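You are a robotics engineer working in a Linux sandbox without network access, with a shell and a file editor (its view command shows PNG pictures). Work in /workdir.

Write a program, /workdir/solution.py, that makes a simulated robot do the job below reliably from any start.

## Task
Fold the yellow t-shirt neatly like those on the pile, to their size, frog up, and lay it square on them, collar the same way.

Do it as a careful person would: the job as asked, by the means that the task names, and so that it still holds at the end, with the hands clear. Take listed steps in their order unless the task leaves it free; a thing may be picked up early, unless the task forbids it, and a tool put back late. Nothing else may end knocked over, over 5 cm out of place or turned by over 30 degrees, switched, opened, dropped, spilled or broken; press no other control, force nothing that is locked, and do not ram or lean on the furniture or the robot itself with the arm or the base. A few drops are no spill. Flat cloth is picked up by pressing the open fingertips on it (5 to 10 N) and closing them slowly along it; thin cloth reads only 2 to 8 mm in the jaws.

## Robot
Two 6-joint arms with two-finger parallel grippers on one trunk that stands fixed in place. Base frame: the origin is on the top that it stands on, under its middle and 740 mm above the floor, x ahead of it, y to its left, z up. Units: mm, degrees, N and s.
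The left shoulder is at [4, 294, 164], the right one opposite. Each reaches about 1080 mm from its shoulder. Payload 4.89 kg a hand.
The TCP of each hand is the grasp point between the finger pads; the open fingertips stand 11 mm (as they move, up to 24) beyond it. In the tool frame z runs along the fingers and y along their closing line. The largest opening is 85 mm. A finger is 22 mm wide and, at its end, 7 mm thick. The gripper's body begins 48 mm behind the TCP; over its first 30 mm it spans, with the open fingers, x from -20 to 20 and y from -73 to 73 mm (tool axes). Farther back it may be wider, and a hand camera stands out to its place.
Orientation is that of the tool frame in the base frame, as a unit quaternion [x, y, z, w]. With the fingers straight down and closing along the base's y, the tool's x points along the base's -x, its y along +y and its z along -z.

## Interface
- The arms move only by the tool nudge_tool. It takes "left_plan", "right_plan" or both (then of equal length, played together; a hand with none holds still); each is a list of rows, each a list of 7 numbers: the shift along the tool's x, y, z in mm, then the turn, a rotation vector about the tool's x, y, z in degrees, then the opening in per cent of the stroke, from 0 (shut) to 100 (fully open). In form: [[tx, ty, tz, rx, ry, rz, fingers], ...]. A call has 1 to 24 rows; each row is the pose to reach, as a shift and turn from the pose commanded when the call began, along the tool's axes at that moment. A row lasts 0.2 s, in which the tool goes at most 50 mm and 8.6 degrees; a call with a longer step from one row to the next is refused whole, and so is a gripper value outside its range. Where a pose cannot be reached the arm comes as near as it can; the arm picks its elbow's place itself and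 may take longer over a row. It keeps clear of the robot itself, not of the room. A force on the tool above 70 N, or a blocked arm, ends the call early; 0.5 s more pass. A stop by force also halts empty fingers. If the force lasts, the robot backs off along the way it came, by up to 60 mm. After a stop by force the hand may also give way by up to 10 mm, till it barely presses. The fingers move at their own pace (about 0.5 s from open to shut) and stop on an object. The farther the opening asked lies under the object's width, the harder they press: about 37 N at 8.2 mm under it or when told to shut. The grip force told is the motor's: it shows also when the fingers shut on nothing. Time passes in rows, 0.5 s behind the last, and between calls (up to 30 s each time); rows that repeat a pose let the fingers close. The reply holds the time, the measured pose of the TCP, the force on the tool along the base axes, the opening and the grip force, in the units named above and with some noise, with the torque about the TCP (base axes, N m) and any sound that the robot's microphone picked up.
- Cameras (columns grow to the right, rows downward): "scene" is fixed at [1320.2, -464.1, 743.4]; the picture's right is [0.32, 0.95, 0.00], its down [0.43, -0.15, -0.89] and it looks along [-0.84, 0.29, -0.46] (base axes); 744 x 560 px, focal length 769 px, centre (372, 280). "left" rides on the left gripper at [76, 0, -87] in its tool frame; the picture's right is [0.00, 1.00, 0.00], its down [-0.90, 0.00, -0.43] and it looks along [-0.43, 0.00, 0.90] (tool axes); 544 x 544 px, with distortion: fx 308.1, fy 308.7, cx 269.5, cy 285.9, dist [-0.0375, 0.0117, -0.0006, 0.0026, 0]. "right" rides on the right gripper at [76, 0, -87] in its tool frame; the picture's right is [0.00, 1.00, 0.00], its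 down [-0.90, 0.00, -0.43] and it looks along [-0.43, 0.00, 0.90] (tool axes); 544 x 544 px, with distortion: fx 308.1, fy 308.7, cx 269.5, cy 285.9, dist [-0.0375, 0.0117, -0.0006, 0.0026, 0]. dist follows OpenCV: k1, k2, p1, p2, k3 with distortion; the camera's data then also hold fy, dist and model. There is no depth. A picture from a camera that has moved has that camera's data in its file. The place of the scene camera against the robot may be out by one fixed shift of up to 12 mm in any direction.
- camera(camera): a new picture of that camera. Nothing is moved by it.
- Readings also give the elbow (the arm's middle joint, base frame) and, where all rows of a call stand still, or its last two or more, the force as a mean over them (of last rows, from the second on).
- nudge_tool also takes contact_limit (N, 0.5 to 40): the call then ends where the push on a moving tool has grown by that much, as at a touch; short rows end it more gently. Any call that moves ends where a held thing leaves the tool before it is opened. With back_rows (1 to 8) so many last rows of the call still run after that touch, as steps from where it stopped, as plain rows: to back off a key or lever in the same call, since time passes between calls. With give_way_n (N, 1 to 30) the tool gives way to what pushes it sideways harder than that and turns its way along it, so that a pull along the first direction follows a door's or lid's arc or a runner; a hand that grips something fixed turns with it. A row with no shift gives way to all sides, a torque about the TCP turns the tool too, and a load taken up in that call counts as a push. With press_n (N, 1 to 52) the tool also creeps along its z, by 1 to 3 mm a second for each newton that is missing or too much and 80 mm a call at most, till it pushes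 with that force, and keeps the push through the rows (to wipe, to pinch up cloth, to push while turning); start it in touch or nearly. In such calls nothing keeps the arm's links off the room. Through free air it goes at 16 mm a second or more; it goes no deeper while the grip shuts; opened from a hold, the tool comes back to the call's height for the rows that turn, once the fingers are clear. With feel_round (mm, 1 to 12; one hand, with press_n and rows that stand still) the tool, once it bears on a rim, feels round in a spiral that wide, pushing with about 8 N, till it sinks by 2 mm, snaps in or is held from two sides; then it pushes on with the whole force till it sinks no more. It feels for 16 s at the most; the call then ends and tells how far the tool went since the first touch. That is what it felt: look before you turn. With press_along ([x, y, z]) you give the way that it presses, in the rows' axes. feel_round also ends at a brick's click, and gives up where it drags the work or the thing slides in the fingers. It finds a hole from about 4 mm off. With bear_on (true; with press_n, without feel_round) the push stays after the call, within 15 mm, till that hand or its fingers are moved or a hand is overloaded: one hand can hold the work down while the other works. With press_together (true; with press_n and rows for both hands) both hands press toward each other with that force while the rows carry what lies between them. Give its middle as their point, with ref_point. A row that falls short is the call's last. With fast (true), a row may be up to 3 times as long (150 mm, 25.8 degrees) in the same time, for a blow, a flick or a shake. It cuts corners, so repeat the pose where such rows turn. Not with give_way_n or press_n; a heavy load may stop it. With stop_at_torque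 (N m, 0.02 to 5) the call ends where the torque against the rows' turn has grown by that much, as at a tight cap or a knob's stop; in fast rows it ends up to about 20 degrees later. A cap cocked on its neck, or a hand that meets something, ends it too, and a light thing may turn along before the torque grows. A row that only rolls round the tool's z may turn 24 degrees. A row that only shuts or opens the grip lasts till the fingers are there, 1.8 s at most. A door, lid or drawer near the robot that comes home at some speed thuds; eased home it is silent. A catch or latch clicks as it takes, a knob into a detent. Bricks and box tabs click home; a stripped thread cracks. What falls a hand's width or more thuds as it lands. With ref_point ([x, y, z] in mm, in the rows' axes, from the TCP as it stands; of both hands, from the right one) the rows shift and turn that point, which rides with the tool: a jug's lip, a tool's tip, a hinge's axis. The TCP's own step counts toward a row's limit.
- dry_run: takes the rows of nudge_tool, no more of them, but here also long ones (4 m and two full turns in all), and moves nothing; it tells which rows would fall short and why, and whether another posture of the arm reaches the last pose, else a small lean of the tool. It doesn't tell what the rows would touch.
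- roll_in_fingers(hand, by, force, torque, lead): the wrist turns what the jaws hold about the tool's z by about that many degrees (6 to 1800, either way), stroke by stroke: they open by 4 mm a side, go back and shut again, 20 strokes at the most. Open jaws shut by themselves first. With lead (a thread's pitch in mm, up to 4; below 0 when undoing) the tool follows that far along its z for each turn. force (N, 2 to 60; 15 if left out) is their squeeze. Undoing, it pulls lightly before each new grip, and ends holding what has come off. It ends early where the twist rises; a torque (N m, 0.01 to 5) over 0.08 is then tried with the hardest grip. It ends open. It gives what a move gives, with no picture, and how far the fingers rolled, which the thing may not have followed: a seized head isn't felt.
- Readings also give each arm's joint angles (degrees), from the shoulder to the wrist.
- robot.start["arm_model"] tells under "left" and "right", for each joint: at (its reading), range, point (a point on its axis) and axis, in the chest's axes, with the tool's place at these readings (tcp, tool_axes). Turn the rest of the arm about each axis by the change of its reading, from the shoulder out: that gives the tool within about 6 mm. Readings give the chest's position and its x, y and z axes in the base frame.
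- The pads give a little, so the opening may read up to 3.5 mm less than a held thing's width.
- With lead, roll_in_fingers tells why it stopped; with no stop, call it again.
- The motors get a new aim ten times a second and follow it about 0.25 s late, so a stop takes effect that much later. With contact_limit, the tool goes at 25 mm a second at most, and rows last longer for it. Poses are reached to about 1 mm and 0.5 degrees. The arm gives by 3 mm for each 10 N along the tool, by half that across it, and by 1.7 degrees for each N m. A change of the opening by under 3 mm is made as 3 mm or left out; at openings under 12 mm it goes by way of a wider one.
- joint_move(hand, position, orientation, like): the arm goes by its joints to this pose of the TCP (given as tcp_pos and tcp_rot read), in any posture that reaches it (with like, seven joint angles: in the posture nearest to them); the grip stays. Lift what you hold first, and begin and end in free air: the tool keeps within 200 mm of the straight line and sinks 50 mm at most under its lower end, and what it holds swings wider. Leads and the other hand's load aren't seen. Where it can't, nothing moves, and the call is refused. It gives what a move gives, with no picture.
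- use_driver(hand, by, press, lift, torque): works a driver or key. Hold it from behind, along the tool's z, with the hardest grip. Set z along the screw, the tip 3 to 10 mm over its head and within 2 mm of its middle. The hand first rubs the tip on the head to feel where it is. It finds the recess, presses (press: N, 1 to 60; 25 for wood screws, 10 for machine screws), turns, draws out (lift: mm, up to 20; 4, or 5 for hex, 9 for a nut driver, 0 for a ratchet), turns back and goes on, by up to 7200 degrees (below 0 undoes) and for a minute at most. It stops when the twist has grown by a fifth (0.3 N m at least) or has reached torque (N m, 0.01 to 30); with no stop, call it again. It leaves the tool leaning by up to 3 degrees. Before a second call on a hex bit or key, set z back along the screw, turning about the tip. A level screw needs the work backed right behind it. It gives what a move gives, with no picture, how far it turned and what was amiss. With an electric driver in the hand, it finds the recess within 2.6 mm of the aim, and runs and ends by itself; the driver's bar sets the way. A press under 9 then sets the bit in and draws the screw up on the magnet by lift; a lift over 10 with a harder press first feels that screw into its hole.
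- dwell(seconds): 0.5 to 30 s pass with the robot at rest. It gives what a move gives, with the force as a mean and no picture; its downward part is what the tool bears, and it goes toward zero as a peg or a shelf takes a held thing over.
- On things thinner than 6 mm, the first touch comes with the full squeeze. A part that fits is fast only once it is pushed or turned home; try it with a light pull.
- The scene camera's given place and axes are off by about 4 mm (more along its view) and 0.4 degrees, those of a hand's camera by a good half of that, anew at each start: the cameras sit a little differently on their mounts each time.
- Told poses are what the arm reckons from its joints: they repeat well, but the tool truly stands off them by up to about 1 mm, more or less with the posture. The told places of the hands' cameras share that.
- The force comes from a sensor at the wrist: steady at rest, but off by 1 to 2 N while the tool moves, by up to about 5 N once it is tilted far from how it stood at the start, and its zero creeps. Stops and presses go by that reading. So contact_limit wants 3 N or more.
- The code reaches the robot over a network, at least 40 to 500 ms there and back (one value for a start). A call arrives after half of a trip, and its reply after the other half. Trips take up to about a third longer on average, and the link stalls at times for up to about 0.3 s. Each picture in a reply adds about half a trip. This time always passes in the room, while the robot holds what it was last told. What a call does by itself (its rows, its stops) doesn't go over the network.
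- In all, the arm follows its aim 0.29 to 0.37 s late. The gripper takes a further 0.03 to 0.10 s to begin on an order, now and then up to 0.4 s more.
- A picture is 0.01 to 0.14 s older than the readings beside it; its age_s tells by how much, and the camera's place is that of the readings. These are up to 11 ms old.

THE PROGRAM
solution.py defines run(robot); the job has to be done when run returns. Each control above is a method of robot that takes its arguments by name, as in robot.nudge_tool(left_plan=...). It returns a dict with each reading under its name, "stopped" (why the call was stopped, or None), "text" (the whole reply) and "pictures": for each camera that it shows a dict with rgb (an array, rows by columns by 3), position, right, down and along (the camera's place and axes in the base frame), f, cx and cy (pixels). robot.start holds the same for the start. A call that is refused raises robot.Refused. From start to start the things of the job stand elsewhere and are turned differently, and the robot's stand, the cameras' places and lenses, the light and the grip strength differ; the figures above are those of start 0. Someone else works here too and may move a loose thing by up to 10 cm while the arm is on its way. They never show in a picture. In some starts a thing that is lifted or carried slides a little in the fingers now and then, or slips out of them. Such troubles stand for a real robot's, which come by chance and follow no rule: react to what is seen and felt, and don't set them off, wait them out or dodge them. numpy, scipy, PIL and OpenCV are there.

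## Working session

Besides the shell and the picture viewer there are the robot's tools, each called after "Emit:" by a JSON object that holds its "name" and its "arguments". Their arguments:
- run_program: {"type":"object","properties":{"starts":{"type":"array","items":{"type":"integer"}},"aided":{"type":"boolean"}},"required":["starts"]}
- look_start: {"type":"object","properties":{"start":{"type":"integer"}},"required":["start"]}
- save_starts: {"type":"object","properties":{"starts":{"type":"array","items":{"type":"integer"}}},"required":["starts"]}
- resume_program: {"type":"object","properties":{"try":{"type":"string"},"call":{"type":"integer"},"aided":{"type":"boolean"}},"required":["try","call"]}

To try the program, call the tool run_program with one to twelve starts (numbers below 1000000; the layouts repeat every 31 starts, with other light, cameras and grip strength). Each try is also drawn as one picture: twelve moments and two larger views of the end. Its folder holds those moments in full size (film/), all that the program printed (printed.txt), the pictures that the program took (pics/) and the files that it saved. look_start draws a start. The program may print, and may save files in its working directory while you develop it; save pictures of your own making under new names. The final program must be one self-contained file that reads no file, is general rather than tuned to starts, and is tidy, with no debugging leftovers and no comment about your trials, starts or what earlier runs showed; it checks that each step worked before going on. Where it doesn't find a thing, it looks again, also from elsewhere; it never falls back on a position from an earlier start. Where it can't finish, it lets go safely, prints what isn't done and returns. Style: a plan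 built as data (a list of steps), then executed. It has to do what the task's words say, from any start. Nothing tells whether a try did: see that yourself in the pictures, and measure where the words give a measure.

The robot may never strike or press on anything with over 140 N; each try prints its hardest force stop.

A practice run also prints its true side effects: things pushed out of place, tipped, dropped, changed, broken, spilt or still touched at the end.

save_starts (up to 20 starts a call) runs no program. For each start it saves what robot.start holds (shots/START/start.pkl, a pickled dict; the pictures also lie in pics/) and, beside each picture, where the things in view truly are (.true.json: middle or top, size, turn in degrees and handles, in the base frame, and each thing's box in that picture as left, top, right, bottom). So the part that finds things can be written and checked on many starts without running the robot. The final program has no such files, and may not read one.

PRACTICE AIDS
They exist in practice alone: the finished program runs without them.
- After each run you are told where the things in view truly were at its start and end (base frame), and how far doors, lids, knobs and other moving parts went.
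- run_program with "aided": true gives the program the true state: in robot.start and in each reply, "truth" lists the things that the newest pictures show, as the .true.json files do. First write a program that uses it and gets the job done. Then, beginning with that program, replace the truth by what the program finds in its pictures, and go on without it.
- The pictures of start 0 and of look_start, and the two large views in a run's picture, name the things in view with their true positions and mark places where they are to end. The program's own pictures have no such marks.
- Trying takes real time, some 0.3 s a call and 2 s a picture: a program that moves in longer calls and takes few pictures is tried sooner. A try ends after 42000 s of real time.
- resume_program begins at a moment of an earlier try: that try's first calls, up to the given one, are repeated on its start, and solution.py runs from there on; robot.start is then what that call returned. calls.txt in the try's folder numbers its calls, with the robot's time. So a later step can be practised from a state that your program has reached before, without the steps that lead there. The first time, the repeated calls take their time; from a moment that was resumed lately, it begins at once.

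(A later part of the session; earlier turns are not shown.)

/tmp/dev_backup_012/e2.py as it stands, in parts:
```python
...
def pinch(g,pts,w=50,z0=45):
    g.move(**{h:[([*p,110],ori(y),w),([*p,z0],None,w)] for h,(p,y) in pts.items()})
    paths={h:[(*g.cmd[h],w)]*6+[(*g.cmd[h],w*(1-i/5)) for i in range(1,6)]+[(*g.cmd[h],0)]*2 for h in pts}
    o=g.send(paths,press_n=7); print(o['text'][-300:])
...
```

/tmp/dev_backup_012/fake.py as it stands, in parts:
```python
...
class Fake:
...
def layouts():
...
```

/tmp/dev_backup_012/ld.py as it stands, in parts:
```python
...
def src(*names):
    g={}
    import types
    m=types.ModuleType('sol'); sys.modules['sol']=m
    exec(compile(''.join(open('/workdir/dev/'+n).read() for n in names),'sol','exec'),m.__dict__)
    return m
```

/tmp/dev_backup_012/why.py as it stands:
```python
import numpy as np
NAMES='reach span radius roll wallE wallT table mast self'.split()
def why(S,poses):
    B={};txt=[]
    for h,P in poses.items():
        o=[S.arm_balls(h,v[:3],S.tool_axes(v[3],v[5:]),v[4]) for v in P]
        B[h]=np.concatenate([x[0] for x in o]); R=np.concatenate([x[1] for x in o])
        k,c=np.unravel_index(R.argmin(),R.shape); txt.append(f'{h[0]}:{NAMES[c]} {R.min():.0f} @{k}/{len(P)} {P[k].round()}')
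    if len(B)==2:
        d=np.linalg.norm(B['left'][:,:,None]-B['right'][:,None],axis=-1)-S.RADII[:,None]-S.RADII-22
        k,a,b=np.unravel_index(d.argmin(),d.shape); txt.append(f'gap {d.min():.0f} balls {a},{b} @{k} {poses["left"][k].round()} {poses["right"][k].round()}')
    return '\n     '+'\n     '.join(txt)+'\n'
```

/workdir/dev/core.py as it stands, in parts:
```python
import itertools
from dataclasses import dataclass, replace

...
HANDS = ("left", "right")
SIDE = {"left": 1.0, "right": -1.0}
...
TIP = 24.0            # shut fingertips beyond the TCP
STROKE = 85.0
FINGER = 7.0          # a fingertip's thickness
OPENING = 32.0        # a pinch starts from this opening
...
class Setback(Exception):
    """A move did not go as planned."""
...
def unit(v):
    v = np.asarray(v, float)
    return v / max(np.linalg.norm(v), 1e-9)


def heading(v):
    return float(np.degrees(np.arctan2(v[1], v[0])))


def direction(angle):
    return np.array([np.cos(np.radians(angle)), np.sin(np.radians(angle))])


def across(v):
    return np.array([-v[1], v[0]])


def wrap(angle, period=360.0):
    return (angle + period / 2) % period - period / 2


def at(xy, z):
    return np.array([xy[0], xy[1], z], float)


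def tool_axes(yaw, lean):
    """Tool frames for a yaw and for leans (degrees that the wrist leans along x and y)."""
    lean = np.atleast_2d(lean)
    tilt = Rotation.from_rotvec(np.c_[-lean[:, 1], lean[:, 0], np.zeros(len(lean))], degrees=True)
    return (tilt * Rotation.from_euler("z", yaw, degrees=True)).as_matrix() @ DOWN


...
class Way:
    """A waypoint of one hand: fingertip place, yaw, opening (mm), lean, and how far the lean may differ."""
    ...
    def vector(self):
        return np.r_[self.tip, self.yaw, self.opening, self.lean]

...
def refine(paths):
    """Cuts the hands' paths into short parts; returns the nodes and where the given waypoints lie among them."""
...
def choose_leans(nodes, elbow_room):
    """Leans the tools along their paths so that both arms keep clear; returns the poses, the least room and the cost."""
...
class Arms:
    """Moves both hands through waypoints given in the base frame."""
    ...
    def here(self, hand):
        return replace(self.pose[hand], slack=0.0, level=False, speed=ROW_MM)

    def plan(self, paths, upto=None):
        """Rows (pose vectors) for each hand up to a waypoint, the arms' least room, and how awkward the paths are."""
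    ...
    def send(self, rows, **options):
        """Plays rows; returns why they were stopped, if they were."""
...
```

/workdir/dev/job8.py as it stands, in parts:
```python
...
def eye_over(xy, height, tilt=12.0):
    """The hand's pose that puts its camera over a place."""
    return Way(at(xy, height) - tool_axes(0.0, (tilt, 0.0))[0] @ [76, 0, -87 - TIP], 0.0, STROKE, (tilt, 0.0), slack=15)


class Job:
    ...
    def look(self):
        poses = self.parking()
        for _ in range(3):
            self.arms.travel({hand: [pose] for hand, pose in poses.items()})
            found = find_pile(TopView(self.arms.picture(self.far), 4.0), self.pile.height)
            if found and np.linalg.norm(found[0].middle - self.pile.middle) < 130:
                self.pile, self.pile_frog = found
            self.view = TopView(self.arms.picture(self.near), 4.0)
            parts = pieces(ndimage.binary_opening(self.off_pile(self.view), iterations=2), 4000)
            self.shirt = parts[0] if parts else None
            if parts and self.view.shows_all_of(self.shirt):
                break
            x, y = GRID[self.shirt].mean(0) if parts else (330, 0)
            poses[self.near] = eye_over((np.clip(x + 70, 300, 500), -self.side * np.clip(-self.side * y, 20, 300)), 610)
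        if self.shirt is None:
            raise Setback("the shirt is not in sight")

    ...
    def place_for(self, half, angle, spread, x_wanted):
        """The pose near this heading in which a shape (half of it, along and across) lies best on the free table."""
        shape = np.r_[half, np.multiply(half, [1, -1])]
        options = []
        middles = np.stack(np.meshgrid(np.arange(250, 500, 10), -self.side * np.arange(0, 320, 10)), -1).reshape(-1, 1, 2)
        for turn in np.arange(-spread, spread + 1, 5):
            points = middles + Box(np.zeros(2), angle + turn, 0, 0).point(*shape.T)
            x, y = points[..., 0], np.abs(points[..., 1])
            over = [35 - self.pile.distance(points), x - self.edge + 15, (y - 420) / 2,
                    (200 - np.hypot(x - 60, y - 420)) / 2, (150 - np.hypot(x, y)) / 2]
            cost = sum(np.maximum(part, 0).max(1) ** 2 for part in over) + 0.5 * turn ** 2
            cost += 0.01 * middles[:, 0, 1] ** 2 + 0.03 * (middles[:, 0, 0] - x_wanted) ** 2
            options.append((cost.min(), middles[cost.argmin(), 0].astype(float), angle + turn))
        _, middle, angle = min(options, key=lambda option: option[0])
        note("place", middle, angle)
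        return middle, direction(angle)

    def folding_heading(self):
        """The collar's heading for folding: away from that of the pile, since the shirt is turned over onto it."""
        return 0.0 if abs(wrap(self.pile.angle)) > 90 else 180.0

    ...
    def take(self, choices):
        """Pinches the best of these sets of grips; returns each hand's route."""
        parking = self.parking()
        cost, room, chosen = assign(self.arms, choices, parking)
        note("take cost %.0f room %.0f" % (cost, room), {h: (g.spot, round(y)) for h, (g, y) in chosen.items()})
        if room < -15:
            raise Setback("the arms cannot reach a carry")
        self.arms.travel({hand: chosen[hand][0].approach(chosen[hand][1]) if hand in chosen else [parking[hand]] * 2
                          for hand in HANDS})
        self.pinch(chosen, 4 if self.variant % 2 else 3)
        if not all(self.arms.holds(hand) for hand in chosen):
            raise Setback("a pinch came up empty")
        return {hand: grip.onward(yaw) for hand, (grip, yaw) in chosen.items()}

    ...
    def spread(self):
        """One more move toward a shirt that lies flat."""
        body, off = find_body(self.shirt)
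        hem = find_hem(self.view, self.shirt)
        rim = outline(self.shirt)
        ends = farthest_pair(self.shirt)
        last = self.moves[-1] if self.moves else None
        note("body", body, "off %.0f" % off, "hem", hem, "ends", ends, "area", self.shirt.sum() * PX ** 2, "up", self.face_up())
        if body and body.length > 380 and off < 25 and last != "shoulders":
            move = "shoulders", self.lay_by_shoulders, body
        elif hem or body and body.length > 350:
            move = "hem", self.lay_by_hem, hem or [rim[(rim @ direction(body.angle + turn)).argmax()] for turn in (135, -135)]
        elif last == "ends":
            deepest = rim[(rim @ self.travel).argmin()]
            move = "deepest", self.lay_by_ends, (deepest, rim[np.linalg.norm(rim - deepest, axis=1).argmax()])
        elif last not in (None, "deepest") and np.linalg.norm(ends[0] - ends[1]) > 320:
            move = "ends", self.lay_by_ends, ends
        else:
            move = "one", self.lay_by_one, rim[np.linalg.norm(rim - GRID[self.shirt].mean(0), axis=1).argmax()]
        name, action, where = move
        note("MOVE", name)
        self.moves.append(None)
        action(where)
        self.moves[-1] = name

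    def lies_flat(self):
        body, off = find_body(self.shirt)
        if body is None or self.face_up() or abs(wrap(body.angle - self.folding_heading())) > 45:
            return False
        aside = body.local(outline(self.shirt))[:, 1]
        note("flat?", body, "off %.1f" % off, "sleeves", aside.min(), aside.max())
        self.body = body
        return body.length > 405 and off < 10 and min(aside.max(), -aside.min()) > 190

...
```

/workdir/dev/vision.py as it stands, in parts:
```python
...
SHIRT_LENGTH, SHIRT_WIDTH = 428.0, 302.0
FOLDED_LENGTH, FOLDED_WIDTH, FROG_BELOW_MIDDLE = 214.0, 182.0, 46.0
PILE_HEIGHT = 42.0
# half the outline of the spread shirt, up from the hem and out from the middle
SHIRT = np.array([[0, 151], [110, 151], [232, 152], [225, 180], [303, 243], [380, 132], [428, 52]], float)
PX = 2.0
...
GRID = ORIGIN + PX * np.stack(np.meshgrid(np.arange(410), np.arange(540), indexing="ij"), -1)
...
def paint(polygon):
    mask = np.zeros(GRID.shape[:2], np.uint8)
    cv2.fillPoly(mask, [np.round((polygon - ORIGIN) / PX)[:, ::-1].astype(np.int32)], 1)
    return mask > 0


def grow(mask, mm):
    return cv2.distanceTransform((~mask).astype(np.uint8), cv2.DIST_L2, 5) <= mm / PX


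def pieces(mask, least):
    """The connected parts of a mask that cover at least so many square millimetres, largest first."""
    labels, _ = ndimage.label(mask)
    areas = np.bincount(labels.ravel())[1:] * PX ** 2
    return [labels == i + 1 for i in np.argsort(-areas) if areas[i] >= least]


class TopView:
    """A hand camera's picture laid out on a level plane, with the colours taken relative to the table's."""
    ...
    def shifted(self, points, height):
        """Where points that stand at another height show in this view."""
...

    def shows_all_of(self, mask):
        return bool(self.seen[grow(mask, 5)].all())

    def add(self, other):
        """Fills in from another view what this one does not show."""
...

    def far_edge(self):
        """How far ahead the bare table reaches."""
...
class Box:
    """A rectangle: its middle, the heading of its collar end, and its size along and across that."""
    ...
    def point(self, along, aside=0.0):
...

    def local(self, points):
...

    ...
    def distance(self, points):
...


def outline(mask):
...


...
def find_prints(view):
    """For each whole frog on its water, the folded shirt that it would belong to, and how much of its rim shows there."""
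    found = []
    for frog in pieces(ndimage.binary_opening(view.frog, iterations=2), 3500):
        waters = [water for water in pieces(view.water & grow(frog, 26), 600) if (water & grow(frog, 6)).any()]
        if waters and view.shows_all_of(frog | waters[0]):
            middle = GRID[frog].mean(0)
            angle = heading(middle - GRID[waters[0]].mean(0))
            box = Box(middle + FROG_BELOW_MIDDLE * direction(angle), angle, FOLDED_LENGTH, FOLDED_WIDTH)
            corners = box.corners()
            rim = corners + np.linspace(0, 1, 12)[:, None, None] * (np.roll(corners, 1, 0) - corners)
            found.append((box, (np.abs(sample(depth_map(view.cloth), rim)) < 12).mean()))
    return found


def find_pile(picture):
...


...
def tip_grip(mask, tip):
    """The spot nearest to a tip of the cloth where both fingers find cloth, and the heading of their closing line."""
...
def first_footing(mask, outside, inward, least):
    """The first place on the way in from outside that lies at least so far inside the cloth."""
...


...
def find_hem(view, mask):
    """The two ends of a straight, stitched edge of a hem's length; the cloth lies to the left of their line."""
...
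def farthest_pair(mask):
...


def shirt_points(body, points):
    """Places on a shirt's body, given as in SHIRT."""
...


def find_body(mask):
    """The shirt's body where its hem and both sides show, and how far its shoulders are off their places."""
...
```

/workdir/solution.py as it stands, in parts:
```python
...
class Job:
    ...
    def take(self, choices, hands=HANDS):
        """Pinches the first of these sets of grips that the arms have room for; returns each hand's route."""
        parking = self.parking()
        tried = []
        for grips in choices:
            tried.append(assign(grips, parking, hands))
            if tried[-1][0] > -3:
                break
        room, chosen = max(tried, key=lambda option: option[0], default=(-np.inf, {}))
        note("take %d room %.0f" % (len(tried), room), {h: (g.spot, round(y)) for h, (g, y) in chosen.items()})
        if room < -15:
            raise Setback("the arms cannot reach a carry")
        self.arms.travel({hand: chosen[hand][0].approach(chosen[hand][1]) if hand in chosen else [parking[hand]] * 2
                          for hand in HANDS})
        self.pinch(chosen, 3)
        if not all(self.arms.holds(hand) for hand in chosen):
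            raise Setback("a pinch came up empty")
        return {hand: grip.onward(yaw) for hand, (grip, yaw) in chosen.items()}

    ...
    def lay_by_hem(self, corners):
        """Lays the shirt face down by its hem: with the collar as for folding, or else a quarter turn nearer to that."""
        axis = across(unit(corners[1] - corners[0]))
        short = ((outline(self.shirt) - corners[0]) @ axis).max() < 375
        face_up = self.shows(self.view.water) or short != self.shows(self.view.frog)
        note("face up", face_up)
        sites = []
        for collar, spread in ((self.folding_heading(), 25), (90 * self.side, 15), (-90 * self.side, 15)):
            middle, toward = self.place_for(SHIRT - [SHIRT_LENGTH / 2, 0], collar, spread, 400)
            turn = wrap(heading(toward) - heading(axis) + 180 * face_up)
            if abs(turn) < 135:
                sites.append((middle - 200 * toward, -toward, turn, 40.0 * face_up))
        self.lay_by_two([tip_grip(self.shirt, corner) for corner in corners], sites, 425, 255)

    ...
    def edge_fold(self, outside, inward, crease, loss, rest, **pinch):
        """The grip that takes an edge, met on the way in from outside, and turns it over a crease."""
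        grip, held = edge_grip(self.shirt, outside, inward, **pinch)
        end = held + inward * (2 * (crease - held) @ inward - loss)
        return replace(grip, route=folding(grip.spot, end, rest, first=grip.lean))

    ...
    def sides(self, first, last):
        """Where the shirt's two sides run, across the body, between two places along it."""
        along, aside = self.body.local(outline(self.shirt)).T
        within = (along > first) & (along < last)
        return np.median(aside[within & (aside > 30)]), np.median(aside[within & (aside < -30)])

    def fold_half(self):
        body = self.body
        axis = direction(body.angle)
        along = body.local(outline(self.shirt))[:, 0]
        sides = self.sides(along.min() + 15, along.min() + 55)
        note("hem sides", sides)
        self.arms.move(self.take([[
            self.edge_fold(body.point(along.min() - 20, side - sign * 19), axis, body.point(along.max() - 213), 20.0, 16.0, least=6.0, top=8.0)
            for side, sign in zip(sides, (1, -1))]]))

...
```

```bash
cd /workdir && python3 - <<'E'
p='dev/vision.py'; s=open(p).read()
s=s.replace("angle = heading(middle - GRID[waters[0]].mean(0))\n","angle = heading(middle - GRID[waters[0]].mean(0)) - FROG_SLANT\n")
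s=s.replace('''FOLDED_LENGTH, FOLDED_WIDTH, FROG_BELOW_MIDDLE = 214.0, 182.0, 46.0
''','''FOLDED_LENGTH, FOLDED_WIDTH = 214.0, 182.0
FROG_BELOW_MIDDLE, FROG_SLANT = 46.0, 1.5
''')
open(p,'w').write(s)
E
cat > dev/handle.py <<'E'


# ---------------------------------------------------------------- handling cloth

PRESS = 7.0
RELEASE_LEAN = 58.0       # the hand leans this far to lay a turned-over edge down flat


@dataclass
class Grip:
    """One hand's part in a carry: where it pinches, the heading of its closing line, and where it goes from there.

    The yaws of the route count from the yaw of the pinch."""
    spot: np.ndarray
    closing: float
    route: list = ()
    top: float = 7.0
    opening: float = OPENING
    lean: tuple = (0.0, 0.0)

    def approach(self, yaw):
        return [Way(at(self.spot, self.top + rise), yaw, self.opening, self.lean, 45.0, True) for rise in (60, 0)]

    def onward(self, yaw):
        return [replace(way, yaw=way.yaw + yaw) for way in self.route]


def edge_grip(mask, outside, inward, least=4.5, tilt=5.0, opening=OPENING, top=5.0):
    """A grip across the edge that is met on the way in from outside, and the place of the cloth under its inner finger."""
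    outer = first_footing(mask, outside, inward, least)
    inner = outer + inward * (opening + FINGER)
    return Grip((outer + inner) / 2, heading(inward), (), top, opening, -tilt * inward), inner


def assign(grips, idle, hands, elbow_room):
    """Picks the hands for these grips, and their yaws, that suit the arms best."""
    options = []
    for order in itertools.permutations(hands, len(grips)):
        for yaws in itertools.product(*([wrap(grip.closing - 90), wrap(grip.closing + 90)] for grip in grips)):
            paths = {hand: grip.approach(yaw) + grip.onward(yaw) for hand, grip, yaw in zip(order, grips, yaws)}
            count = len(paths[order[0]])
            _, room, cost = choose_leans(refine({hand: paths.get(hand, [idle[hand]] * count) for hand in HANDS})[0], elbow_room)
            options.append((cost + 0.5 * max(np.abs(yaws)), room, dict(zip(order, zip(grips, yaws)))))
    return min(options, key=lambda option: option[0])[1:]


def span_between(grips):
    """The length of cloth that is left between two pinches."""
    line = grips[0].spot - grips[1].spot
    return np.linalg.norm(line) - sum(grip.opening / 4 * abs(direction(grip.closing) @ unit(line)) for grip in grips)


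def together(grips, route):
    """Two grips that keep the cloth between them taut while their middle follows a route."""
    angle, span = heading(grips[0].spot - grips[1].spot), span_between(grips)
    return [replace(grip, route=[replace(way, tip=way.tip + at(direction(angle + way.yaw), 0) * sign * span / 2) for way in route])
            for grip, sign in zip(grips, (1, -1))]


def hoisting(start, end, height, turn):
    """The route that lifts cloth at one place and hangs it up, turned, over another."""
    return [Way(at(start, 110), 0.0, 0.0)] + [
        Way(at(start + share * (end - start), 110 + (height - 110) * min(1.6 * share, 1)), share * turn, 0.0)
        for share in (0.3, 0.65, 1.0)]


def releasing(end, rest, travel, turn, lean):
    """The route that puts a pinch down at this height, opens it and draws the fingers out along the way it travelled."""
    away = end + travel * (10 + 0.35 * lean)
    return [Way(at(end, rest), turn, 0.0, travel * lean), Way(at(end, rest), turn, 26.0, travel * lean),
            Way(at(away, rest + 20), turn, 26.0, travel * lean), Way(at(away, rest + 75), turn, 26.0)]


def laying(start, end, travel, length, turn, drag, lean=0.0):
    """The route that hangs cloth of this length up, lays it down so that it trails behind a place, and lets go."""
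    first = end - travel * (length + drag)
    return hoisting(start, first, length + 25, turn) + [
        Way(at(first + travel * 45, length - 20), turn, 0.0),
        Way(at(end - travel * 55, 40), turn, 0.0, travel * lean)] + releasing(end, 5.0, travel, turn, lean)


def folding(grip, end, rest):
    """The route that folds a pinched spot over to a place and lets it go at this height."""
    radius, inward = np.linalg.norm(end - grip.spot) / 2, unit(end - grip.spot)
    route = [Way(at(grip.spot + inward * radius * far, radius * high + rest * far / 2 + 4), 0.0, 0.0,
                 inward * RELEASE_LEAN * part + np.multiply(grip.lean, 1 - part))
             for far, high, part in ((0.3, 0.7, 0.25), (1.0, 0.85, 0.6), (1.7, 0.5, 0.9))]
    return route + releasing(end, rest, inward, 0.0, RELEASE_LEAN)


def turning_over(start, inward, length, foot, travel):
    """The route that hangs a folded shirt up by its open end, stands its fold on the pile and lays it down from there."""
    turn = wrap(heading(travel) - heading(inward))
    lifted, end = start + inward * length * 0.8, foot + travel * length
    lean, hung = RELEASE_LEAN * travel, length + PILE_HEIGHT
    route = [Way(at(start + inward * 15, 45), 0.0, 0.0, speed=25),
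             Way(at(start + inward * 55, length * 0.75), 0.0, 0.0, speed=30),
             Way(at(lifted, hung + 35), 0.0, 0.0, speed=30),
             Way(at((lifted + foot) / 2, hung + 45), turn / 2, 0.0, speed=32),
             Way(at(foot - travel * 10, hung + 35), turn, 0.0, speed=22),
             Way(at(foot, hung + 2), turn, 0.0, speed=15)]
    route += [Way(at(foot + travel * length * far, PILE_HEIGHT + 12 * far + length * high), turn, 0.0, lean * part, 120, speed=25)
              for far, high, part in ((0.35, 0.8, 0.4), (0.75, 0.42, 0.8))]
    return route + [Way(at(end, PILE_HEIGHT + 6), turn, 0.0, lean, 120, speed=20),
                    Way(at(end, PILE_HEIGHT + 5), turn, 30.0, lean, 120),
                    Way(at(end + travel * 50, PILE_HEIGHT + 12), turn, 30.0, lean, 120, speed=25),
                    Way(at(end + travel * 30, PILE_HEIGHT + 80), turn, 30.0)]
E
cat > dev/job.py <<'E'


# ---------------------------------------------------------------- the job

def note(*text):
    pass


def eye_over(xy, height, tilt=12.0):
    """The hand's pose that puts its camera over a place."""
    return Way(at(xy, height) - tool_axes(0.0, (tilt, 0.0))[0] @ [76, 0, -87 - TIP], 0.0, STROKE, (tilt, 0.0), slack=15)


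class Job:
    variant = 0

    def __init__(self, robot):
        self.arms = Arms(robot)
        self.pile = self.view = self.shirt = self.body = self.top_view = None
        self.edge = 550.0
        self.side = 1.0
        self.last_move = None
        self.laid = False

    # ---- looking

    @property
    def near(self):
        """The hand on the free side of the table."""
        return HANDS[int(self.side > 0)]

    @property
    def far(self):
        """The hand on the pile's side."""
        return HANDS[int(self.side < 0)]

    def parking(self):
        x, y = self.pile.middle
        return {self.near: eye_over((440, -150 * self.side), 665),
                self.far: eye_over((np.clip(x + 20, 290, 440), self.side * np.clip(abs(y), 270, 320)), 520)}

    def idle(self):
        """Where a hand waits while the other works."""
        return {hand: Way(np.array([430.0, 400 * SIDE[hand], 330.0]), 0.0, STROKE, slack=30) for hand in HANDS}

    def survey(self):
        for x, y in ((400, 240), (300, 260), (470, 180)):
            self.arms.travel({hand: [eye_over((x, y * SIDE[hand]), 560)] for hand in HANDS})
            pictures = [self.arms.picture(hand) for hand in HANDS]
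            piles = [pile for pile in map(find_pile, pictures) if pile]
            if piles:
                self.pile = piles[0]
                self.side = np.sign(self.pile.middle[1])
                self.edge = min(TopView(picture, 4.0).far_edge() for picture in pictures)
                self.arms.elbow_room[self.near] += 70
                note("pile", self.pile, "edge", self.edge)
                return

    def knows_pile(self):
        return self.pile is not None

    def off_pile(self, view):
        """The largest piece of cloth beside the pile."""
        corners = self.pile.corners(10)
        shape = np.concatenate([view.shifted(corners, z) for z in (0, PILE_HEIGHT + 25 * self.laid)])
        beside = view.cloth & ~paint(cv2.convexHull(shape.astype(np.float32))[:, 0])
        return next(iter(pieces(ndimage.binary_opening(beside, iterations=2), 4000)), None)

    def look(self):
        if self.pile is None:
            return
        poses = self.parking()
        self.arms.travel({hand: [pose] for hand, pose in poses.items()})
        picture = self.arms.picture(self.far)
        if self.laid:
            self.top_view = TopView(picture, PILE_HEIGHT + 16)
        else:
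            self.pile = find_pile(picture) or self.pile
        self.view = TopView(self.arms.picture(self.near), 4.0)
        for last in (False, False, True):
            self.shirt = self.off_pile(self.view)
            if last or (self.laid if self.shirt is None else self.view.shows_all_of(self.shirt)):
                break
            x, y = (250, 0) if self.shirt is None else GRID[grow(self.shirt, 5) & ~self.view.seen].mean(0)
            eye = np.clip(x + 60, 280, 620), -self.side * np.clip(-self.side * y, 0, 300)
            self.arms.travel({self.near: [eye_over(eye, 480)], self.far: [poses[self.far]]})
            self.view.add(TopView(self.arms.picture(self.near), 4.0))
        if self.shirt is None and not self.laid:
            raise Setback("the shirt is not in sight")

    def shows(self, colour):
        return (colour & self.shirt).sum() * PX ** 2 > 150

    def rim(self):
        """The shirt's outline, along and across its body."""
        return self.body.local(outline(self.shirt)).T

    # ---- room on the table

    def place_for(self, half, angle, spread, x_wanted):
        """The pose near this heading in which a shape (half of it, along and across) lies best on the free table."""
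        shape = np.r_[half, np.multiply(half, [1, -1])]
        options = []
        middles = np.stack(np.meshgrid(np.arange(250, 500, 10), -self.side * np.arange(0, 320, 10)), -1).reshape(-1, 1, 2)
        for turn in np.arange(-spread, spread + 1, 5):
            points = middles + Box(np.zeros(2), angle + turn, 0, 0).point(*shape.T)
            x, y = points[..., 0], np.abs(points[..., 1])
            over = [33 - self.pile.distance(points), x - max(self.edge - 15, 550), (y - 420) / 2,
                    (200 - np.hypot(x - 60, y - 420)) / 2, (150 - np.hypot(x, y)) / 2]
            cost = sum(np.maximum(part, 0).max(1) ** 2 for part in over) + 0.5 * turn ** 2
            cost += 0.01 * middles[:, 0, 1] ** 2 + 0.03 * (middles[:, 0, 0] - x_wanted) ** 2
            options.append((cost.min(), middles[cost.argmin(), 0].astype(float), angle + turn))
        _, middle, angle = min(options, key=lambda option: option[0])
        note("place", middle, angle)
        return middle, direction(angle)

    def folding_heading(self):
        """The collar's heading for folding: away from that of the pile, since the shirt is turned over onto it."""
        return 0.0 if abs(wrap(self.pile.angle)) > 90 else 180.0

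    # ---- carrying

    def reach_for(self, choices, hands=HANDS):
        """Goes to the first of these sets of grips that the arms have room for; returns each hand's route from there."""
        idle = self.idle()
        tried = []
        for grips in choices:
            tried.append(assign(grips, idle, hands, self.arms.elbow_room))
            if tried[-1][0] > -3:
                break
        room, chosen = max(tried, key=lambda option: option[0], default=(-np.inf, {}))
        note("take %d room %.0f" % (len(tried), room), {h: (g.spot, round(y)) for h, (g, y) in chosen.items()})
        if room < -15:
            raise Setback("the arms cannot reach a carry")
        self.arms.travel({hand: chosen[hand][0].approach(chosen[hand][1]) if hand in chosen else [idle[hand]] * 2
                          for hand in HANDS})
        return {hand: grip.onward(yaw) for hand, (grip, yaw) in chosen.items()}

    def take(self, choices, hands=HANDS):
        """Reaches for a set of grips, presses the open fingers on the cloth and shuts them."""
        routes = self.reach_for(choices, hands)
        poses = {hand: self.arms.pose[hand] for hand in routes}
        self.arms.send({hand: np.array([way.vector()] * 3 + [replace(way, opening=0.0).vector()])
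                        for hand, way in poses.items()}, press_n=PRESS)
        if not all(self.arms.holds(hand) for hand in routes):
            raise Setback("a pinch came up empty")
        return routes

    def let_go(self):
        """Lowers what the hands may hold, opens them and raises them."""
        paths = {}
        for hand in HANDS:
            way = self.arms.here(hand)
            if way.opening < 10 and way.tip[2] > 90:
                way = replace(way, tip=at(way.tip, 90), slack=45)
            opened = replace(way, opening=max(way.opening, 50))
            paths[hand] = [way, opened, replace(opened, tip=at(way.tip, max(way.tip[2], 150)), slack=45)]
        self.arms.send(self.arms.plan(paths)[0])

    # ---- spreading

    def lay_by_one(self, grip):
        """Hangs the shirt from one pinch and lays it out long."""
        middle, travel = self.place_for([[-270, 60], [-150, 80], [0, 90], [200, 0]], -90 * self.side, 30, 400)
        turn = np.clip(wrap(heading(travel) - grip.closing + 90, 180), -45, 45)
        route = laying(grip.spot, middle + 200 * travel, travel, 460, turn, -10)
        route = self.take([[replace(grip, route=route)]], [self.near])
        self.laid = False
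        self.arms.move(route)

    def lay_by_two(self, choices, length, widest):
        """Hangs the shirt between two pinches, draws it taut and lays it down; a choice is (grips, end, travel, turn, lean)."""
        routes = self.take(together(grips, laying((grips[0].spot + grips[1].spot) / 2, end, travel, length, turn, 40, lean))
                           for grips, end, travel, turn, lean in choices)
        line = routes["left"][3].tip - routes["right"][3].tip
        span, outward = np.linalg.norm(line), unit(line)
        if widest > span + 12:
            taut = {hand: replace(route[3], tip=route[3].tip + SIDE[hand] * outward * (widest - span) / 2)
                    for hand, route in routes.items()}
            self.arms.move({hand: route[:4] + [taut[hand]] for hand, route in routes.items()}, upto=4)
            self.arms.move({hand: [replace(way, lean=self.arms.pose[hand].lean, slack=9, speed=5)]
                            for hand, way in taut.items()}, contact_limit=3.5)
            gained = np.linalg.norm(self.arms.pose["left"].tip - self.arms.pose["right"].tip) - 4 - span
            note("span", span, "gained", gained)
            routes = {hand: [replace(way, tip=way.tip + SIDE[hand] * outward * gained / 2) for way in route[4:]]
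                      for hand, route in routes.items()}
        self.arms.move(routes)

    def lay_by_ends(self, tips):
        middle, travel = self.place_for([[165, 220], [60, 200], [0, 145], [-80, 145], [-165, 145]], 0.0, 20, 430)
        grips = [Grip(*tip_grip(self.shirt, tip)) for tip in tips]
        turn = wrap(heading(across(travel)) - heading(tips[0] - tips[1]), 180)
        turns = [turn, wrap(turn + 180)][:1 + (abs(turn) > 50)]
        self.lay_by_two([(grips, middle + 165 * travel, travel, turn, 0.0) for turn in turns], 335, 430)

    def lay_by_hem(self, corners):
        """Lays the shirt face down by its hem: with the collar as for folding, or else a quarter turn nearer to that."""
        line = unit(corners[1] - corners[0])
        axis = across(line)
        short = ((outline(self.shirt) - corners[0]) @ axis).max() < 375
        face_up = self.shows(self.view.water) or short != self.shows(self.view.frog)
        note("face up", face_up)
        holds = [([Grip(*tip_grip(self.shirt, corner)) for corner in corners], 40.0 * face_up)]
        if face_up:
            holds.insert(0, ([edge_grip(self.shirt, corner + sign * 20 * line - 30 * axis, axis, 6.0)[0]
                              for corner, sign in zip(corners, (1, -1))], RELEASE_LEAN))
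        choices = []
        for collar, spread in ((self.folding_heading(), 25), (90 * self.side, 15), (-90 * self.side, 15)):
            middle, toward = self.place_for(SHIRT - [SHIRT_LENGTH / 2, 0], collar, spread, 400)
            turn = wrap(heading(toward) - heading(axis) + 180 * face_up)
            if abs(turn) < 135:
                choices += [(grips, middle - (200 - lean / 3) * toward, -toward, turn, lean) for grips, lean in holds]
        self.lay_by_two(choices, 425, 255)

    def next_move(self):
        """The move that brings the shirt, as it lies now, nearest to lying flat, and what to take it by."""
        if self.laid and (self.shirt is None or self.shirt.sum() * PX ** 2 < 15000):
            return "one", self.lay_by_one, Grip(self.pile.middle, 90.0, top=PILE_HEIGHT + 25)
        rim, ends = outline(self.shirt), farthest_pair(self.shirt)
        if self.laid:
            return "one", self.lay_by_one, Grip(*tip_grip(self.shirt, rim[self.pile.distance(rim).argmax()]), top=10)
        body, off = find_body(self.shirt)
        hem = find_hem(self.view, self.shirt)
        note("body", body, "off %.0f" % off, "hem", hem, "ends", ends, "area", self.shirt.sum() * PX ** 2)
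        if body and body.length > 370 and off < 15:
            hem = [rim[(rim @ direction(body.angle + turn)).argmax()] for turn in (135, -135)]
        if hem and self.hem_lays < 3:
            return "hem", self.lay_by_hem, hem
        if self.last_move == "ends":
            deepest = rim[np.abs((rim - ends[0]) @ across(unit(ends[1] - ends[0]))).argmax()]
            return "deepest", self.lay_by_ends, (deepest, rim[np.linalg.norm(rim - deepest, axis=1).argmax()])
        if self.last_move in ("one", "hem") and np.linalg.norm(ends[0] - ends[1]) > 320:
            return "ends", self.lay_by_ends, ends
        tip = rim[np.linalg.norm(rim - GRID[self.shirt].mean(0), axis=1).argmax()]
        return "one", self.lay_by_one, Grip(*tip_grip(self.shirt, tip), top=10)

    hem_lays = 0

    def spread(self):
        name, move, hold = self.next_move()
        note("MOVE", name)
        self.hem_lays = self.hem_lays + 1 if name == "hem" else 0
        self.last_move = None
        move(hold)
        self.last_move = name

    def lies_flat(self):
        if self.laid or self.last_move != "hem" or self.shows(self.view.frog):
            return False
        self.body, off = find_body(self.shirt)
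        if self.body is None or abs(wrap(self.body.angle - self.folding_heading())) > 45:
            return False
        aside = self.rim()[1]
        note("flat?", self.body, "off %.1f" % off, "sleeves", aside.min(), aside.max())
        return self.body.length > 415 and self.body.width > 288 and off < 12

    # ---- folding

    def edge_fold(self, outside, inward, crease, loss, rest, **pinch):
        """The grip that takes an edge, met on the way in from outside, and turns it over a crease."""
        grip, held = edge_grip(self.shirt, outside, inward, **pinch)
        end = held + inward * (2 * (crease - held) @ inward - loss)
        return replace(grip, route=folding(grip, end, rest))

    def overhang(self, sign):
        """How far the shirt stands out beyond the line of this side's fold, from the hem to the shoulder."""
        along, aside = self.rim()
        stations = np.arange(along.min() + 20, along.max() - 35, 20)
        return np.array([np.max(sign * aside[np.abs(along - a) < 11], initial=0) for a in stations]) - FOLDED_WIDTH / 2

    def in_place(self):
        """Whether the middle of the body still lies where it was spread."""
        along, aside = self.rim()
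        ends = along[np.abs(aside) < 70]
        return len(ends) > 0 and max(abs(ends.min() + self.body.length / 2), abs(ends.max() - self.body.length / 2)) < 18

    def fold_side(self, sign):
        body, half = self.body, FOLDED_WIDTH / 2
        inward = -sign * across(direction(body.angle))
        along, aside = self.rim()
        aside = sign * aside
        station, inset = ((14, 18), (30, 16), (48, 14))[self.variant % 3]
        grips = []
        if aside[along < -130].max() > half + 25:
            hem = along[(aside > half) & (aside < half + 50)].min()
            grips.append(self.edge_fold(body.point(hem + station, sign * 200), inward, body.point(0.0, sign * (half - inset)), 0.0, 6.0))
        cuff = np.where(along > 20, aside + 0.4 * along, 0).argmax()
        if aside[along > 20].max() > half + 25:
            sleeve = min(along[cuff], body.length / 2 - (105 if aside[cuff] > 205 else 122))
            grips.append(self.edge_fold(body.point(sleeve, sign * 280), inward, body.point(0.0, sign * (half - 4)), 0.0,
                                        6.0 + 6 * (sign < 0), least=6.0))
        if not grips:
            raise Setback("the side does not lie straight")
        self.arms.move(self.take([grips] + [[grip] for grip in grips[::-1]]))

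    def side_folded(self, sign):
        overhang = self.overhang(sign)
        note("profile", sign, overhang.round())
        return self.in_place() and overhang.max() < 32 and overhang.min() > -28

    def sides(self, first, last):
        """Where the shirt's two sides run, across the body, between two places along it."""
        along, aside = self.rim()
        within = (along > first) & (along < last)
        return np.median(aside[within & (aside > 30)]), np.median(aside[within & (aside < -30)])

    def fold_half(self):
        body, along = self.body, self.rim()[0]
        sides = self.sides(along.min() + 15, along.min() + 55)
        crease = body.point(along.max() - FOLDED_LENGTH - 4)
        note("hem sides", sides)
        self.arms.move(self.take([[
            self.edge_fold(body.point(along.min() - 20, side - sign * 19), direction(body.angle), crease, 20.0, 16.0, least=6.0, top=8.0)
            for side, sign in zip(sides, (1, -1))]]))

    def packet_ends(self):
        """Where the fold and the collar of the halved shirt lie along the body."""
        along, aside = self.rim()
        return np.median(along[along < along.min() + 18]), along.max()

    def halved(self):
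        fold, neck = self.packet_ends()
        overhang = np.r_[self.overhang(1), self.overhang(-1)]
        note("halved", fold, neck, overhang.round())
        return 215 < neck - fold < 262 and overhang.max() < 35 and overhang.min() > -30

    # ---- onto the pile

    def lay_on_pile(self):
        body, inward = self.body, -direction(self.body.angle)
        fold, neck = self.packet_ends()
        middle = np.mean(self.sides(fold + 25, neck - 45))
        opening = np.clip(2 * (neck - fold) - body.length + 3, 46, 70)
        grips, held = zip(*(edge_grip(self.shirt, body.point(neck + 20, middle + sign * 66), inward, 5.0, 10.0, opening, 6.0)
                            for sign in (1, -1)))
        length = body.local(np.mean(held, 0))[0] - fold
        note("packet", fold, neck, middle, length, opening)
        route = turning_over((grips[0].spot + grips[1].spot) / 2, inward, length,
                             self.pile.point(13 - (neck - fold) / 2), direction(self.pile.angle))
        routes = self.take([together(grips, route)])
        self.laid = True
        self.arms.move(routes)

    def on_pile(self, margin=30.0):
        """Whether the shirt lies frog up on the pile, collar the same way, with all of it within a margin of the edges."""
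        if not self.laid or self.shirt is not None:
            return False
        prints = [box for box, _ in find_prints(self.top_view) if self.pile.distance(box.middle) < 0]
        if len(prints) != 1:
            return False
        cloth = min(pieces(self.top_view.cloth, 20000), key=lambda piece: np.linalg.norm(GRID[piece].mean(0) - self.pile.middle))
        shift, turn = self.pile.local(prints[0].middle), wrap(prints[0].angle - self.pile.angle)
        beyond = self.pile.distance(outline(cloth)).max()
        note("on pile", shift, turn, beyond)
        return np.abs(shift).max() < margin and abs(turn) < margin / 2 and beyond < margin

    def smooth(self):
        """Strokes both shoulders outward with the shut fingers."""
        pile, z = self.pile, PILE_HEIGHT + 12
        strokes = [Grip(pile.point(58.0, aside), pile.angle, [Way(at(pile.point(98.0, aside), z), 0.0, 0.0, speed=12),
                                                              Way(at(pile.point(98.0, aside), z + 70), 0.0, 0.0, speed=25)], z, 0.0)
                   for aside in (64.0, -64.0)]
        together_room = assign(strokes, self.idle(), HANDS, self.arms.elbow_room)[0]
        for group in [strokes] if together_room > 0 else [[stroke] for stroke in strokes]:
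            self.arms.move(self.reach_for([group]))
E
cat > dev/plan.py <<'E'


# ---------------------------------------------------------------- the plan

@dataclass
class Step:
    """Something to do, how to see that it is done, how often to try, and whether the shirt still lies fit for another try."""
    name: str
    act: Callable
    done: Callable
    tries: int = 1
    fit_to_retry: Callable = lambda job: True


PLAN = [
    Step("find the pile", Job.survey, Job.knows_pile, 2),
    Step("spread the shirt face down", Job.spread, Job.lies_flat, 14),
    Step("fold in the first side", partial(Job.fold_side, sign=1), partial(Job.side_folded, sign=1), 3, Job.in_place),
    Step("fold in the second side", partial(Job.fold_side, sign=-1), partial(Job.side_folded, sign=-1), 3, Job.in_place),
    Step("fold the hem up to the shoulders", Job.fold_half, Job.halved, 3, Job.in_place),
    Step("turn the shirt over onto the pile", Job.lay_on_pile, Job.on_pile, 3, lambda job: not job.laid and job.halved()),
    Step("smooth the shoulders", Job.smooth, partial(Job.on_pile, margin=25.0)),
]
START_OVER_AT, ROUNDS = 1, 1


def carry_out(job, step):
    """Tries a step until a fresh look shows it done."""
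    for _ in range(step.tries):
        note("STEP", step.name)
        try:
            step.act(job)
        except Setback as setback:
            note("setback", setback)
            job.let_go()
        job.look()
        if step.done(job):
            return True
        if not step.fit_to_retry(job):
            break
    return False


def execute(job):
    """Goes through the plan, and spreads the shirt anew if a fold turns out badly; returns the steps that are not done."""
    index, rounds = 0, 1
    try:
        while index < len(PLAN):
            if carry_out(job, PLAN[index]):
                index += 1
            elif index > START_OVER_AT and rounds < ROUNDS:
                index, rounds = START_OVER_AT, rounds + 1
            else:
                break
    except Setback as setback:
        print("Stopped: %s." % setback)
        job.let_go()
    return PLAN[index:]


def run(robot):
    left = execute(Job(robot))
    print("Not done: %s." % "; ".join(step.name for step in left) if left else "The shirt lies folded on the pile.")
E
sed -i 's/^from dataclasses import dataclass, replace/from dataclasses import dataclass, replace\nfrom functools import partial\nfrom typing import Callable/' dev/core.py
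cat > dev/t.py <<'E'
import sys; sys.path.insert(0,'/workdir/dev')
from fake import *
from why import why
np.set_printoptions(precision=0,suppress=True,linewidth=250)
S=src("core.py","vision.py","handle.py","job.py")
out=[]; V_='-v' in sys.argv; args=[a for a in sys.argv[1:] if a.isdigit()]
S.note=lambda *a: out.append(' '.join(map(str,a)))
def play(self,plan,**o):
    rows,room,c=plan
    if room<0: out.append('ROOM %.0f %s %s'%(room,o,{h:r[-1,:4] for h,r in rows.items()})+(why(S,rows,self.elbow_room) if V_ else ''))
    self.send(rows,**o)
S.Arms.play=play
oa=S.assign
def assign(*a):
    r=oa(*a); out.append('r%.0f'%r[0])
    if r[0]<0 and V_:
        paths={h:g.approach(y)+g.onward(y) for h,(g,y) in r[1].items()}; n=len(next(iter(paths.values())))
        out.append(why(S,S.choose_leans(S.refine({h:paths.get(h,[a[1][h]]*n) for h in S.HANDS})[0],a[3])[0],a[3]))
    return r
S.assign=assign
class V: pass
for n,(p,sh,edge) in layouts().items():
    if p is None or (args and str(n) not in args): continue
    out.clear(); f=Fake(n); j=S.Job(f); t0=time.time(); j.variant=n; j.view=V(); j.view.water=j.view.frog=0; j.shows=lambda c: False
    j.arms.move({h:[S.eye_over((400,240*S.SIDE[h]),560)] for h in S.HANDS})
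    j.pile=S.Box(np.array(p[:2],float),p[2],214,182); j.side=np.sign(p[1]); j.edge=edge; j.arms.elbow_room[j.near]+=70
    def park(name): j.arms.travel({h:[w] for h,w in j.parking().items()}); out.append('| '+name)
    pf=j.place_for; last=[]
    def place(*a):
        r=pf(*a); last[:]=r[0],S.heading(r[1]); return r
    j.place_for=place
    full=lambda b: S.paint(S.shirt_points(b,np.r_[S.SHIRT,S.SHIRT[::-1]*[1,-1]]))
    def T(f,*a):
        try: f(*a)
        except S.Setback as e: out.append('SETBACK '+str(e))
    park('one'); j.shirt=S.paint(np.array(sh['corners'])[:,:2]); rim=S.outline(j.shirt)
    T(j.lay_by_one,S.Grip(*S.tip_grip(j.shirt,rim[np.linalg.norm(rim-sh['own_corners'][3][:2],axis=1).argmin()])))
    park('ends'); b=S.Box(last[0],last[1],0,0); j.shirt=S.paint(b.point(np.array([-195,-100,215,-100]),np.array([0,80,0,-80])))
    T(j.lay_by_ends,S.farthest_pair(j.shirt)); park('hem')
    def at_end(rows=None):
        a,b=[j.arms.pose[h].tip[:2] for h in S.HANDS]; return (a+b)/2, S.across(S.unit(a-b))
    b=S.Box(last[0],last[1],330,302)
    for k in range(3):
        up=(k==0 and (n%2==1)!=('-u' in sys.argv))
        j.shirt=full(b); j.shows=lambda c,u=up,k=k: (u if c==1 else (not u and k==0)); j.view.water=1
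        T(j.lay_by_hem,[b.point(-b.length/2,151),b.point(-b.length/2,-151)]); m,t=at_end()
        t=t*np.sign(t@(np.array([400,-j.side*80])-m)); b=S.Box(m+t*210,S.heading(t),428,302); park('hem')
        if abs(S.wrap(b.angle-j.folding_heading()))<45: break
    out.append('SIDES %s %.0f'%(b.middle,b.angle))
    j.body=b; j.shirt=full(b); T(j.fold_side,1); park(''); T(j.fold_side,-1); park('half')
    j.shirt=S.paint(S.Box(b.middle,b.angle,420,180).corners()); T(j.fold_half); park('pile')
    j.shirt=S.paint(S.Box(b.point(92.),b.angle,240,180).corners())
    T(j.lay_on_pile); park('smooth'); T(j.smooth); park('off'); j.shirt=None; T(j.spread); park('')
    print(n,np.array(p),edge,'t=%.0f'%(f.o['t']),' '.join(o for o in out if not o.startswith(('span','strip','packet','take','face','place','hem sides','MOVE'))),flush=True)
E
sed -i 's/def why(S,poses):/def why(S,poses,er):/; s/v\[5:\]),v\[4\])/v[5:]),v[4],er[h])/' dev/why.py
(python3 dev/t.py $(seq 0 14) > /tmp/a.txt 2>&1 &  python3 dev/t.py $(seq 15 30) > /tmp/b.txt 2>&1; wait); cat /tmp/a.txt /tmp/b.txt
```

```text
0 [307 285 214] 645 t=142 | one r15 | ends r8 | hem r18 | hem SIDES [410. -20.] 0 r15 |  r15 | half r15 | pile r3 | smooth r15 r15 | off r12 | 
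1 [ 163 -189    1] 700 t=139 | one r9 | ends r11 | hem r10 | hem SIDES [401.  71.] 180 r12 |  r15 | half r10 | pile r6 | smooth r2 r2 | off r7 | 
3 [342. 301. 160.] 645 t=159 | one r15 | ends r11 | hem r7 | hem r20 | hem SIDES [400. -41.] -0 r16 |  r15 | half r16 | pile r6 | smooth r6 r6 | off r11 | 
4 [309. 293. 162.] 645 t=138 | one r12 | ends r11 | hem r14 | hem SIDES [410.   0.] 0 r19 |  r15 | half r16 | pile r4 | smooth r3 r3 | off r10 | 
5 [372. 277. 175.] 600 t=163 | one r15 | ends r11 | hem r9 | hem r8 | hem SIDES [370. -90.] -5 r11 |  r0 | half r8 | pile r8 | smooth r10 r10 | off r15 | 
6 [284 313 202] 645 t=142 | one r15 | ends r12 | hem r14 | hem SIDES [400.  -0.] 0 r15 |  r15 | half r16 | pile r6 | smooth r11 r11 | off r8 | 
7 [212. 213. 155.] 600 t=175 | one r15 | ends r14 | hem r11 | hem r8 | hem SIDES [370. -80.] 5 r10 |  r13 | half r3 | pile r4 | smooth r-13 r9 r-4 ROOM -4 {} {'left': array([186., 296.,  54.,  65.]), 'right': array([ 430., -400.,  330.,    0.])} | off r5 | 
8 [374. 317. 198.] 645 t=139 | one r15 | ends r11 | hem r12 | hem SIDES [400. -20.] -0 r22 |  r15 | half r11 | pile r11 | smooth r9 r9 | off r11 | 
9 [462. 187. 180.] 645 t=160 | one r15 | ends r9 | hem r9 | hem r8 | hem SIDES [ 400. -150.] -15 r11 |  r-10 r14 | half r13 | pile r10 | smooth r10 r10 | off r15 | 
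10 [424. 325. 199.] 645 t=142 | one r15 | ends r10 | hem r11 | hem SIDES [400. -30.] -0 r20 |  r15 | half r16 | pile r9 | smooth r14 r14 | off r12 | 
11 [403. 326. 196.] 645 t=160 | one r15 | ends r11 | hem r10 | hem r13 | hem SIDES [400. -19.] 0 r22 |  r15 | half r11 | pile r12 | smooth r14 r14 | off r9 | 
12 [ 313. -224.   24.] 700 t=164 | one r15 | ends r13 | hem r7 | hem r11 | hem SIDES [390. 110.] 170 r20 |  r15 | half r10 | pile r9 | smooth r14 r14 | off r14 | 
13 [428. 215. 212.] 645 t=161 | one r15 | ends r13 | hem r9 | hem r4 | hem SIDES [410. -90.] -10 r13 |  r15 | half r8 | pile r10 | smooth r14 r14 | off r14 | 
14 [403. 187. 174.] 645 t=137 | one r15 | ends r16 | hem r10 | hem SIDES [ 410. -120.] -10 r16 |  r8 | half r8 | pile r13 | smooth r10 r10 | off r15 | 
15 [ 285. -206.   27.] 700 t=142 | one r10 | ends r13 | hem r13 | hem SIDES [381. 140.] 170 r10 |  r12 | half r8 | pile r7 | smooth r14 r14 | off r10 | 
16 [ 216. -214.  -23.] 700 t=164 | one r15 | ends r10 | hem r11 | hem r10 | hem SIDES [440.  40.] -175 r22 |  r15 | half r11 | pile r6 | smooth r4 r4 | off r9 ROOM -5 {} {'left': array([410., 230.,  80., -45.])} | 
18 [415. 320. 193.] 645 t=141 | one r15 | ends r11 | hem r14 | hem SIDES [410. -30.] -0 r12 |  r13 | half r16 | pile r11 | smooth r13 r13 | off r8 | 
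19 [380. 233. 160.] 645 t=159 | one r15 | ends r10 | hem r9 | hem r13 | hem SIDES [390. -89.] -5 r11 |  r3 | half r8 | pile r7 | smooth r14 r14 | off r15 | 
20 [268. 255. 196.] 600 t=141 | one r11 | ends r14 | hem r9 | hem SIDES [370. -30.] -0 r16 |  r13 | half r14 | pile r7 | smooth r9 r9 | off r6 | 
21 [ 286 -324  -31] 700 t=141 | one r15 | ends r11 | hem r9 | hem SIDES [411.  40.] -180 r22 |  r15 | half r16 | pile r7 | smooth r1 r1 | off r6 | 
22 [ 323 -313  -31] 700 t=163 | one r15 | ends r11 | hem r10 | hem r16 | hem SIDES [420.  70.] -180 r15 |  r15 | half r10 | pile r7 | smooth r-5 r49 r9 | off r2 | 
23 [294. 189. 184.] 645 t=160 | one r15 | ends r14 | hem r9 | hem r11 | hem SIDES [ 410. -100.] -0 r11 |  r11 | half r8 | pile r13 | smooth r11 r11 | off r15 | 
24 [ 254 -268    8] 700 t=162 | one r12 | ends r12 | hem r8 | hem r11 | hem SIDES [430.  40.] -170 r18 |  r15 | half r10 | pile r6 | smooth r10 r10 | off r9 ROOM -11 {} {'left': array([412., 229.,  80., -45.])} | 
25 [398. 250. 175.] 645 t=156 | one r15 | ends r15 | hem r5 | hem r15 | hem SIDES [400. -60.] -10 r17 |  r15 | half r16 | pile r10 | smooth r10 r10 | off r15 | 
26 [330. 169. 203.] 550 t=148 | one r15 | ends r10 | hem r8 | hem SIDES [ 320. -130.] -10 r10 |  r-22 r15 | half r0 ROOM -4 {} {'left': array([149., -27.,   8.,  80.]), 'right': array([ 126., -168.,    8.,   80.])} | pile r10 | smooth r12 r12 | off r15 | 
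27 [417. 209. 167.] 700 t=157 | one r15 | ends r17 | hem r8 | hem r4 | hem SIDES [ 410. -100.] -10 r11 |  r13 | half r16 | pile r10 | smooth r13 r13 | off r15 | 
28 [435. 227. 163.] 700 t=138 | one r15 | ends r9 | hem r11 | hem SIDES [420. -89.] -10 r13 |  r15 | half r8 | pile r9 | smooth r14 r14 | off r15 | 
29 [ 281. -239.   -3.] 700 t=139 | one r9 | ends r8 | hem r11 | hem SIDES [401. 120.] 175 r9 |  r13 | half r10 | pile r8 | smooth r7 r7 | off r6 | 
```

```bash
cd /workdir && python3 dev/t.py -v 9 26 24 7
```

```text
7 [212. 213. 155.] 600 t=175 | one r15 | ends r14 | hem r11 | hem r8 | hem SIDES [370. -80.] 5 r10 |  r13 | half r3 | pile r4 | smooth r-13 
     l:span -13 @1/4 [ 186.  296.   54. -115.    0.   -2.   -5.]
     r:mast 9 @2/4 [ 96. 196.  54.  65.   0.   0. -27.]
     gap 7 balls 1,20 @3 [ 150.  312.  124. -115.    0.   18.   -9.] [ 96. 196. 124.  65.   0.   9. -36.]
 r9 r-4 
     l:wallE -4 @1/4 [186. 296.  54.  65.   0. -19. -41.]
     r:wallE 58 @0/4 [ 430. -400.  330.    0.   85.    0.    0.]
     gap 260 balls 19,2 @1 [186. 296.  54.  65.   0. -19. -41.] [ 430. -400.  330.    0.   85.    0.    0.]
 ROOM -4 {} {'left': array([186., 296.,  54.,  65.]), 'right': array([ 430., -400.,  330.,    0.])}
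     l:wallE -88 @29/33 [186. 296.  84.  65.   0. -11. -23.]
     r:wallE 58 @26/33 [ 430. -400.  330.    0.   85.    0.    0.]
     gap 197 balls 19,3 @0 [ 116.  202.  135. -108.    0.   11.  -37.] [ 430. -393.  328.    0.   85.    0.    0.]
 | off r5 | 
9 [462. 187. 180.] 645 t=160 | one r15 | ends r9 | hem r9 | hem r8 | hem SIDES [ 400. -150.] -15 r11 |  r-10 
     l:reach 7 @1/11 [ 431. -380.    5.  -15.   32.   -1.   -5.]
     r:span -4 @1/11 [ 172. -222.    5.  -15.   32.   18.  -10.]
     gap -10 balls 10,19 @1 [ 431. -380.    5.  -15.   32.   -1.   -5.] [ 172. -222.    5.  -15.   32.   18.  -10.]
 r14 | half r13 | pile r10 | smooth r10 r10 | off r15 | 
24 [ 254 -268    8] 700 t=162 | one r12 | ends r12 | hem r8 | hem r11 | hem SIDES [430.  40.] -170 r18 |  r15 | half r10 | pile r6 | smooth r10 r10 | off r9 ROOM -11 {} {'left': array([412., 229.,  80., -45.])}
     l:table 65 @34/39 [413. 219.   5. -45.   0.   0.   0.]
 | 
26 [330. 169. 203.] 550 t=148 | one r15 | ends r10 | hem r8 | hem SIDES [ 320. -130.] -10 r10 |  r-22 
     l:table 15 @7/11 [ 412. -125.   12.  -10.    0.   10.   48.]
     r:span -22 @1/11 [ 134. -228.    5.  170.   32.   19.   -8.]
     gap 7 balls 10,19 @1 [ 371. -357.    5.  -10.   32.    9.   -7.] [ 134. -228.    5.  170.   32.   19.   -8.]
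 r15 | half r0 ROOM -4 {} {'left': array([149., -27.,   8.,  80.]), 'right': array([ 126., -168.,    8.,   80.])}
     l:mast -0 @15/17 [149. -27.  28.  80.  32.   1.  35.]
     r:wallE 3 @12/17 [ 145. -167.   92.   76.   35.    0.    7.]
     gap -4 balls 17,13 @13 [149. -27.  68.  80.  32.  -1.  25.] [ 126. -168.   68.   80.   32.   -3.   11.]
 | pile r10 | smooth r12 r12 | off r15 | 
```

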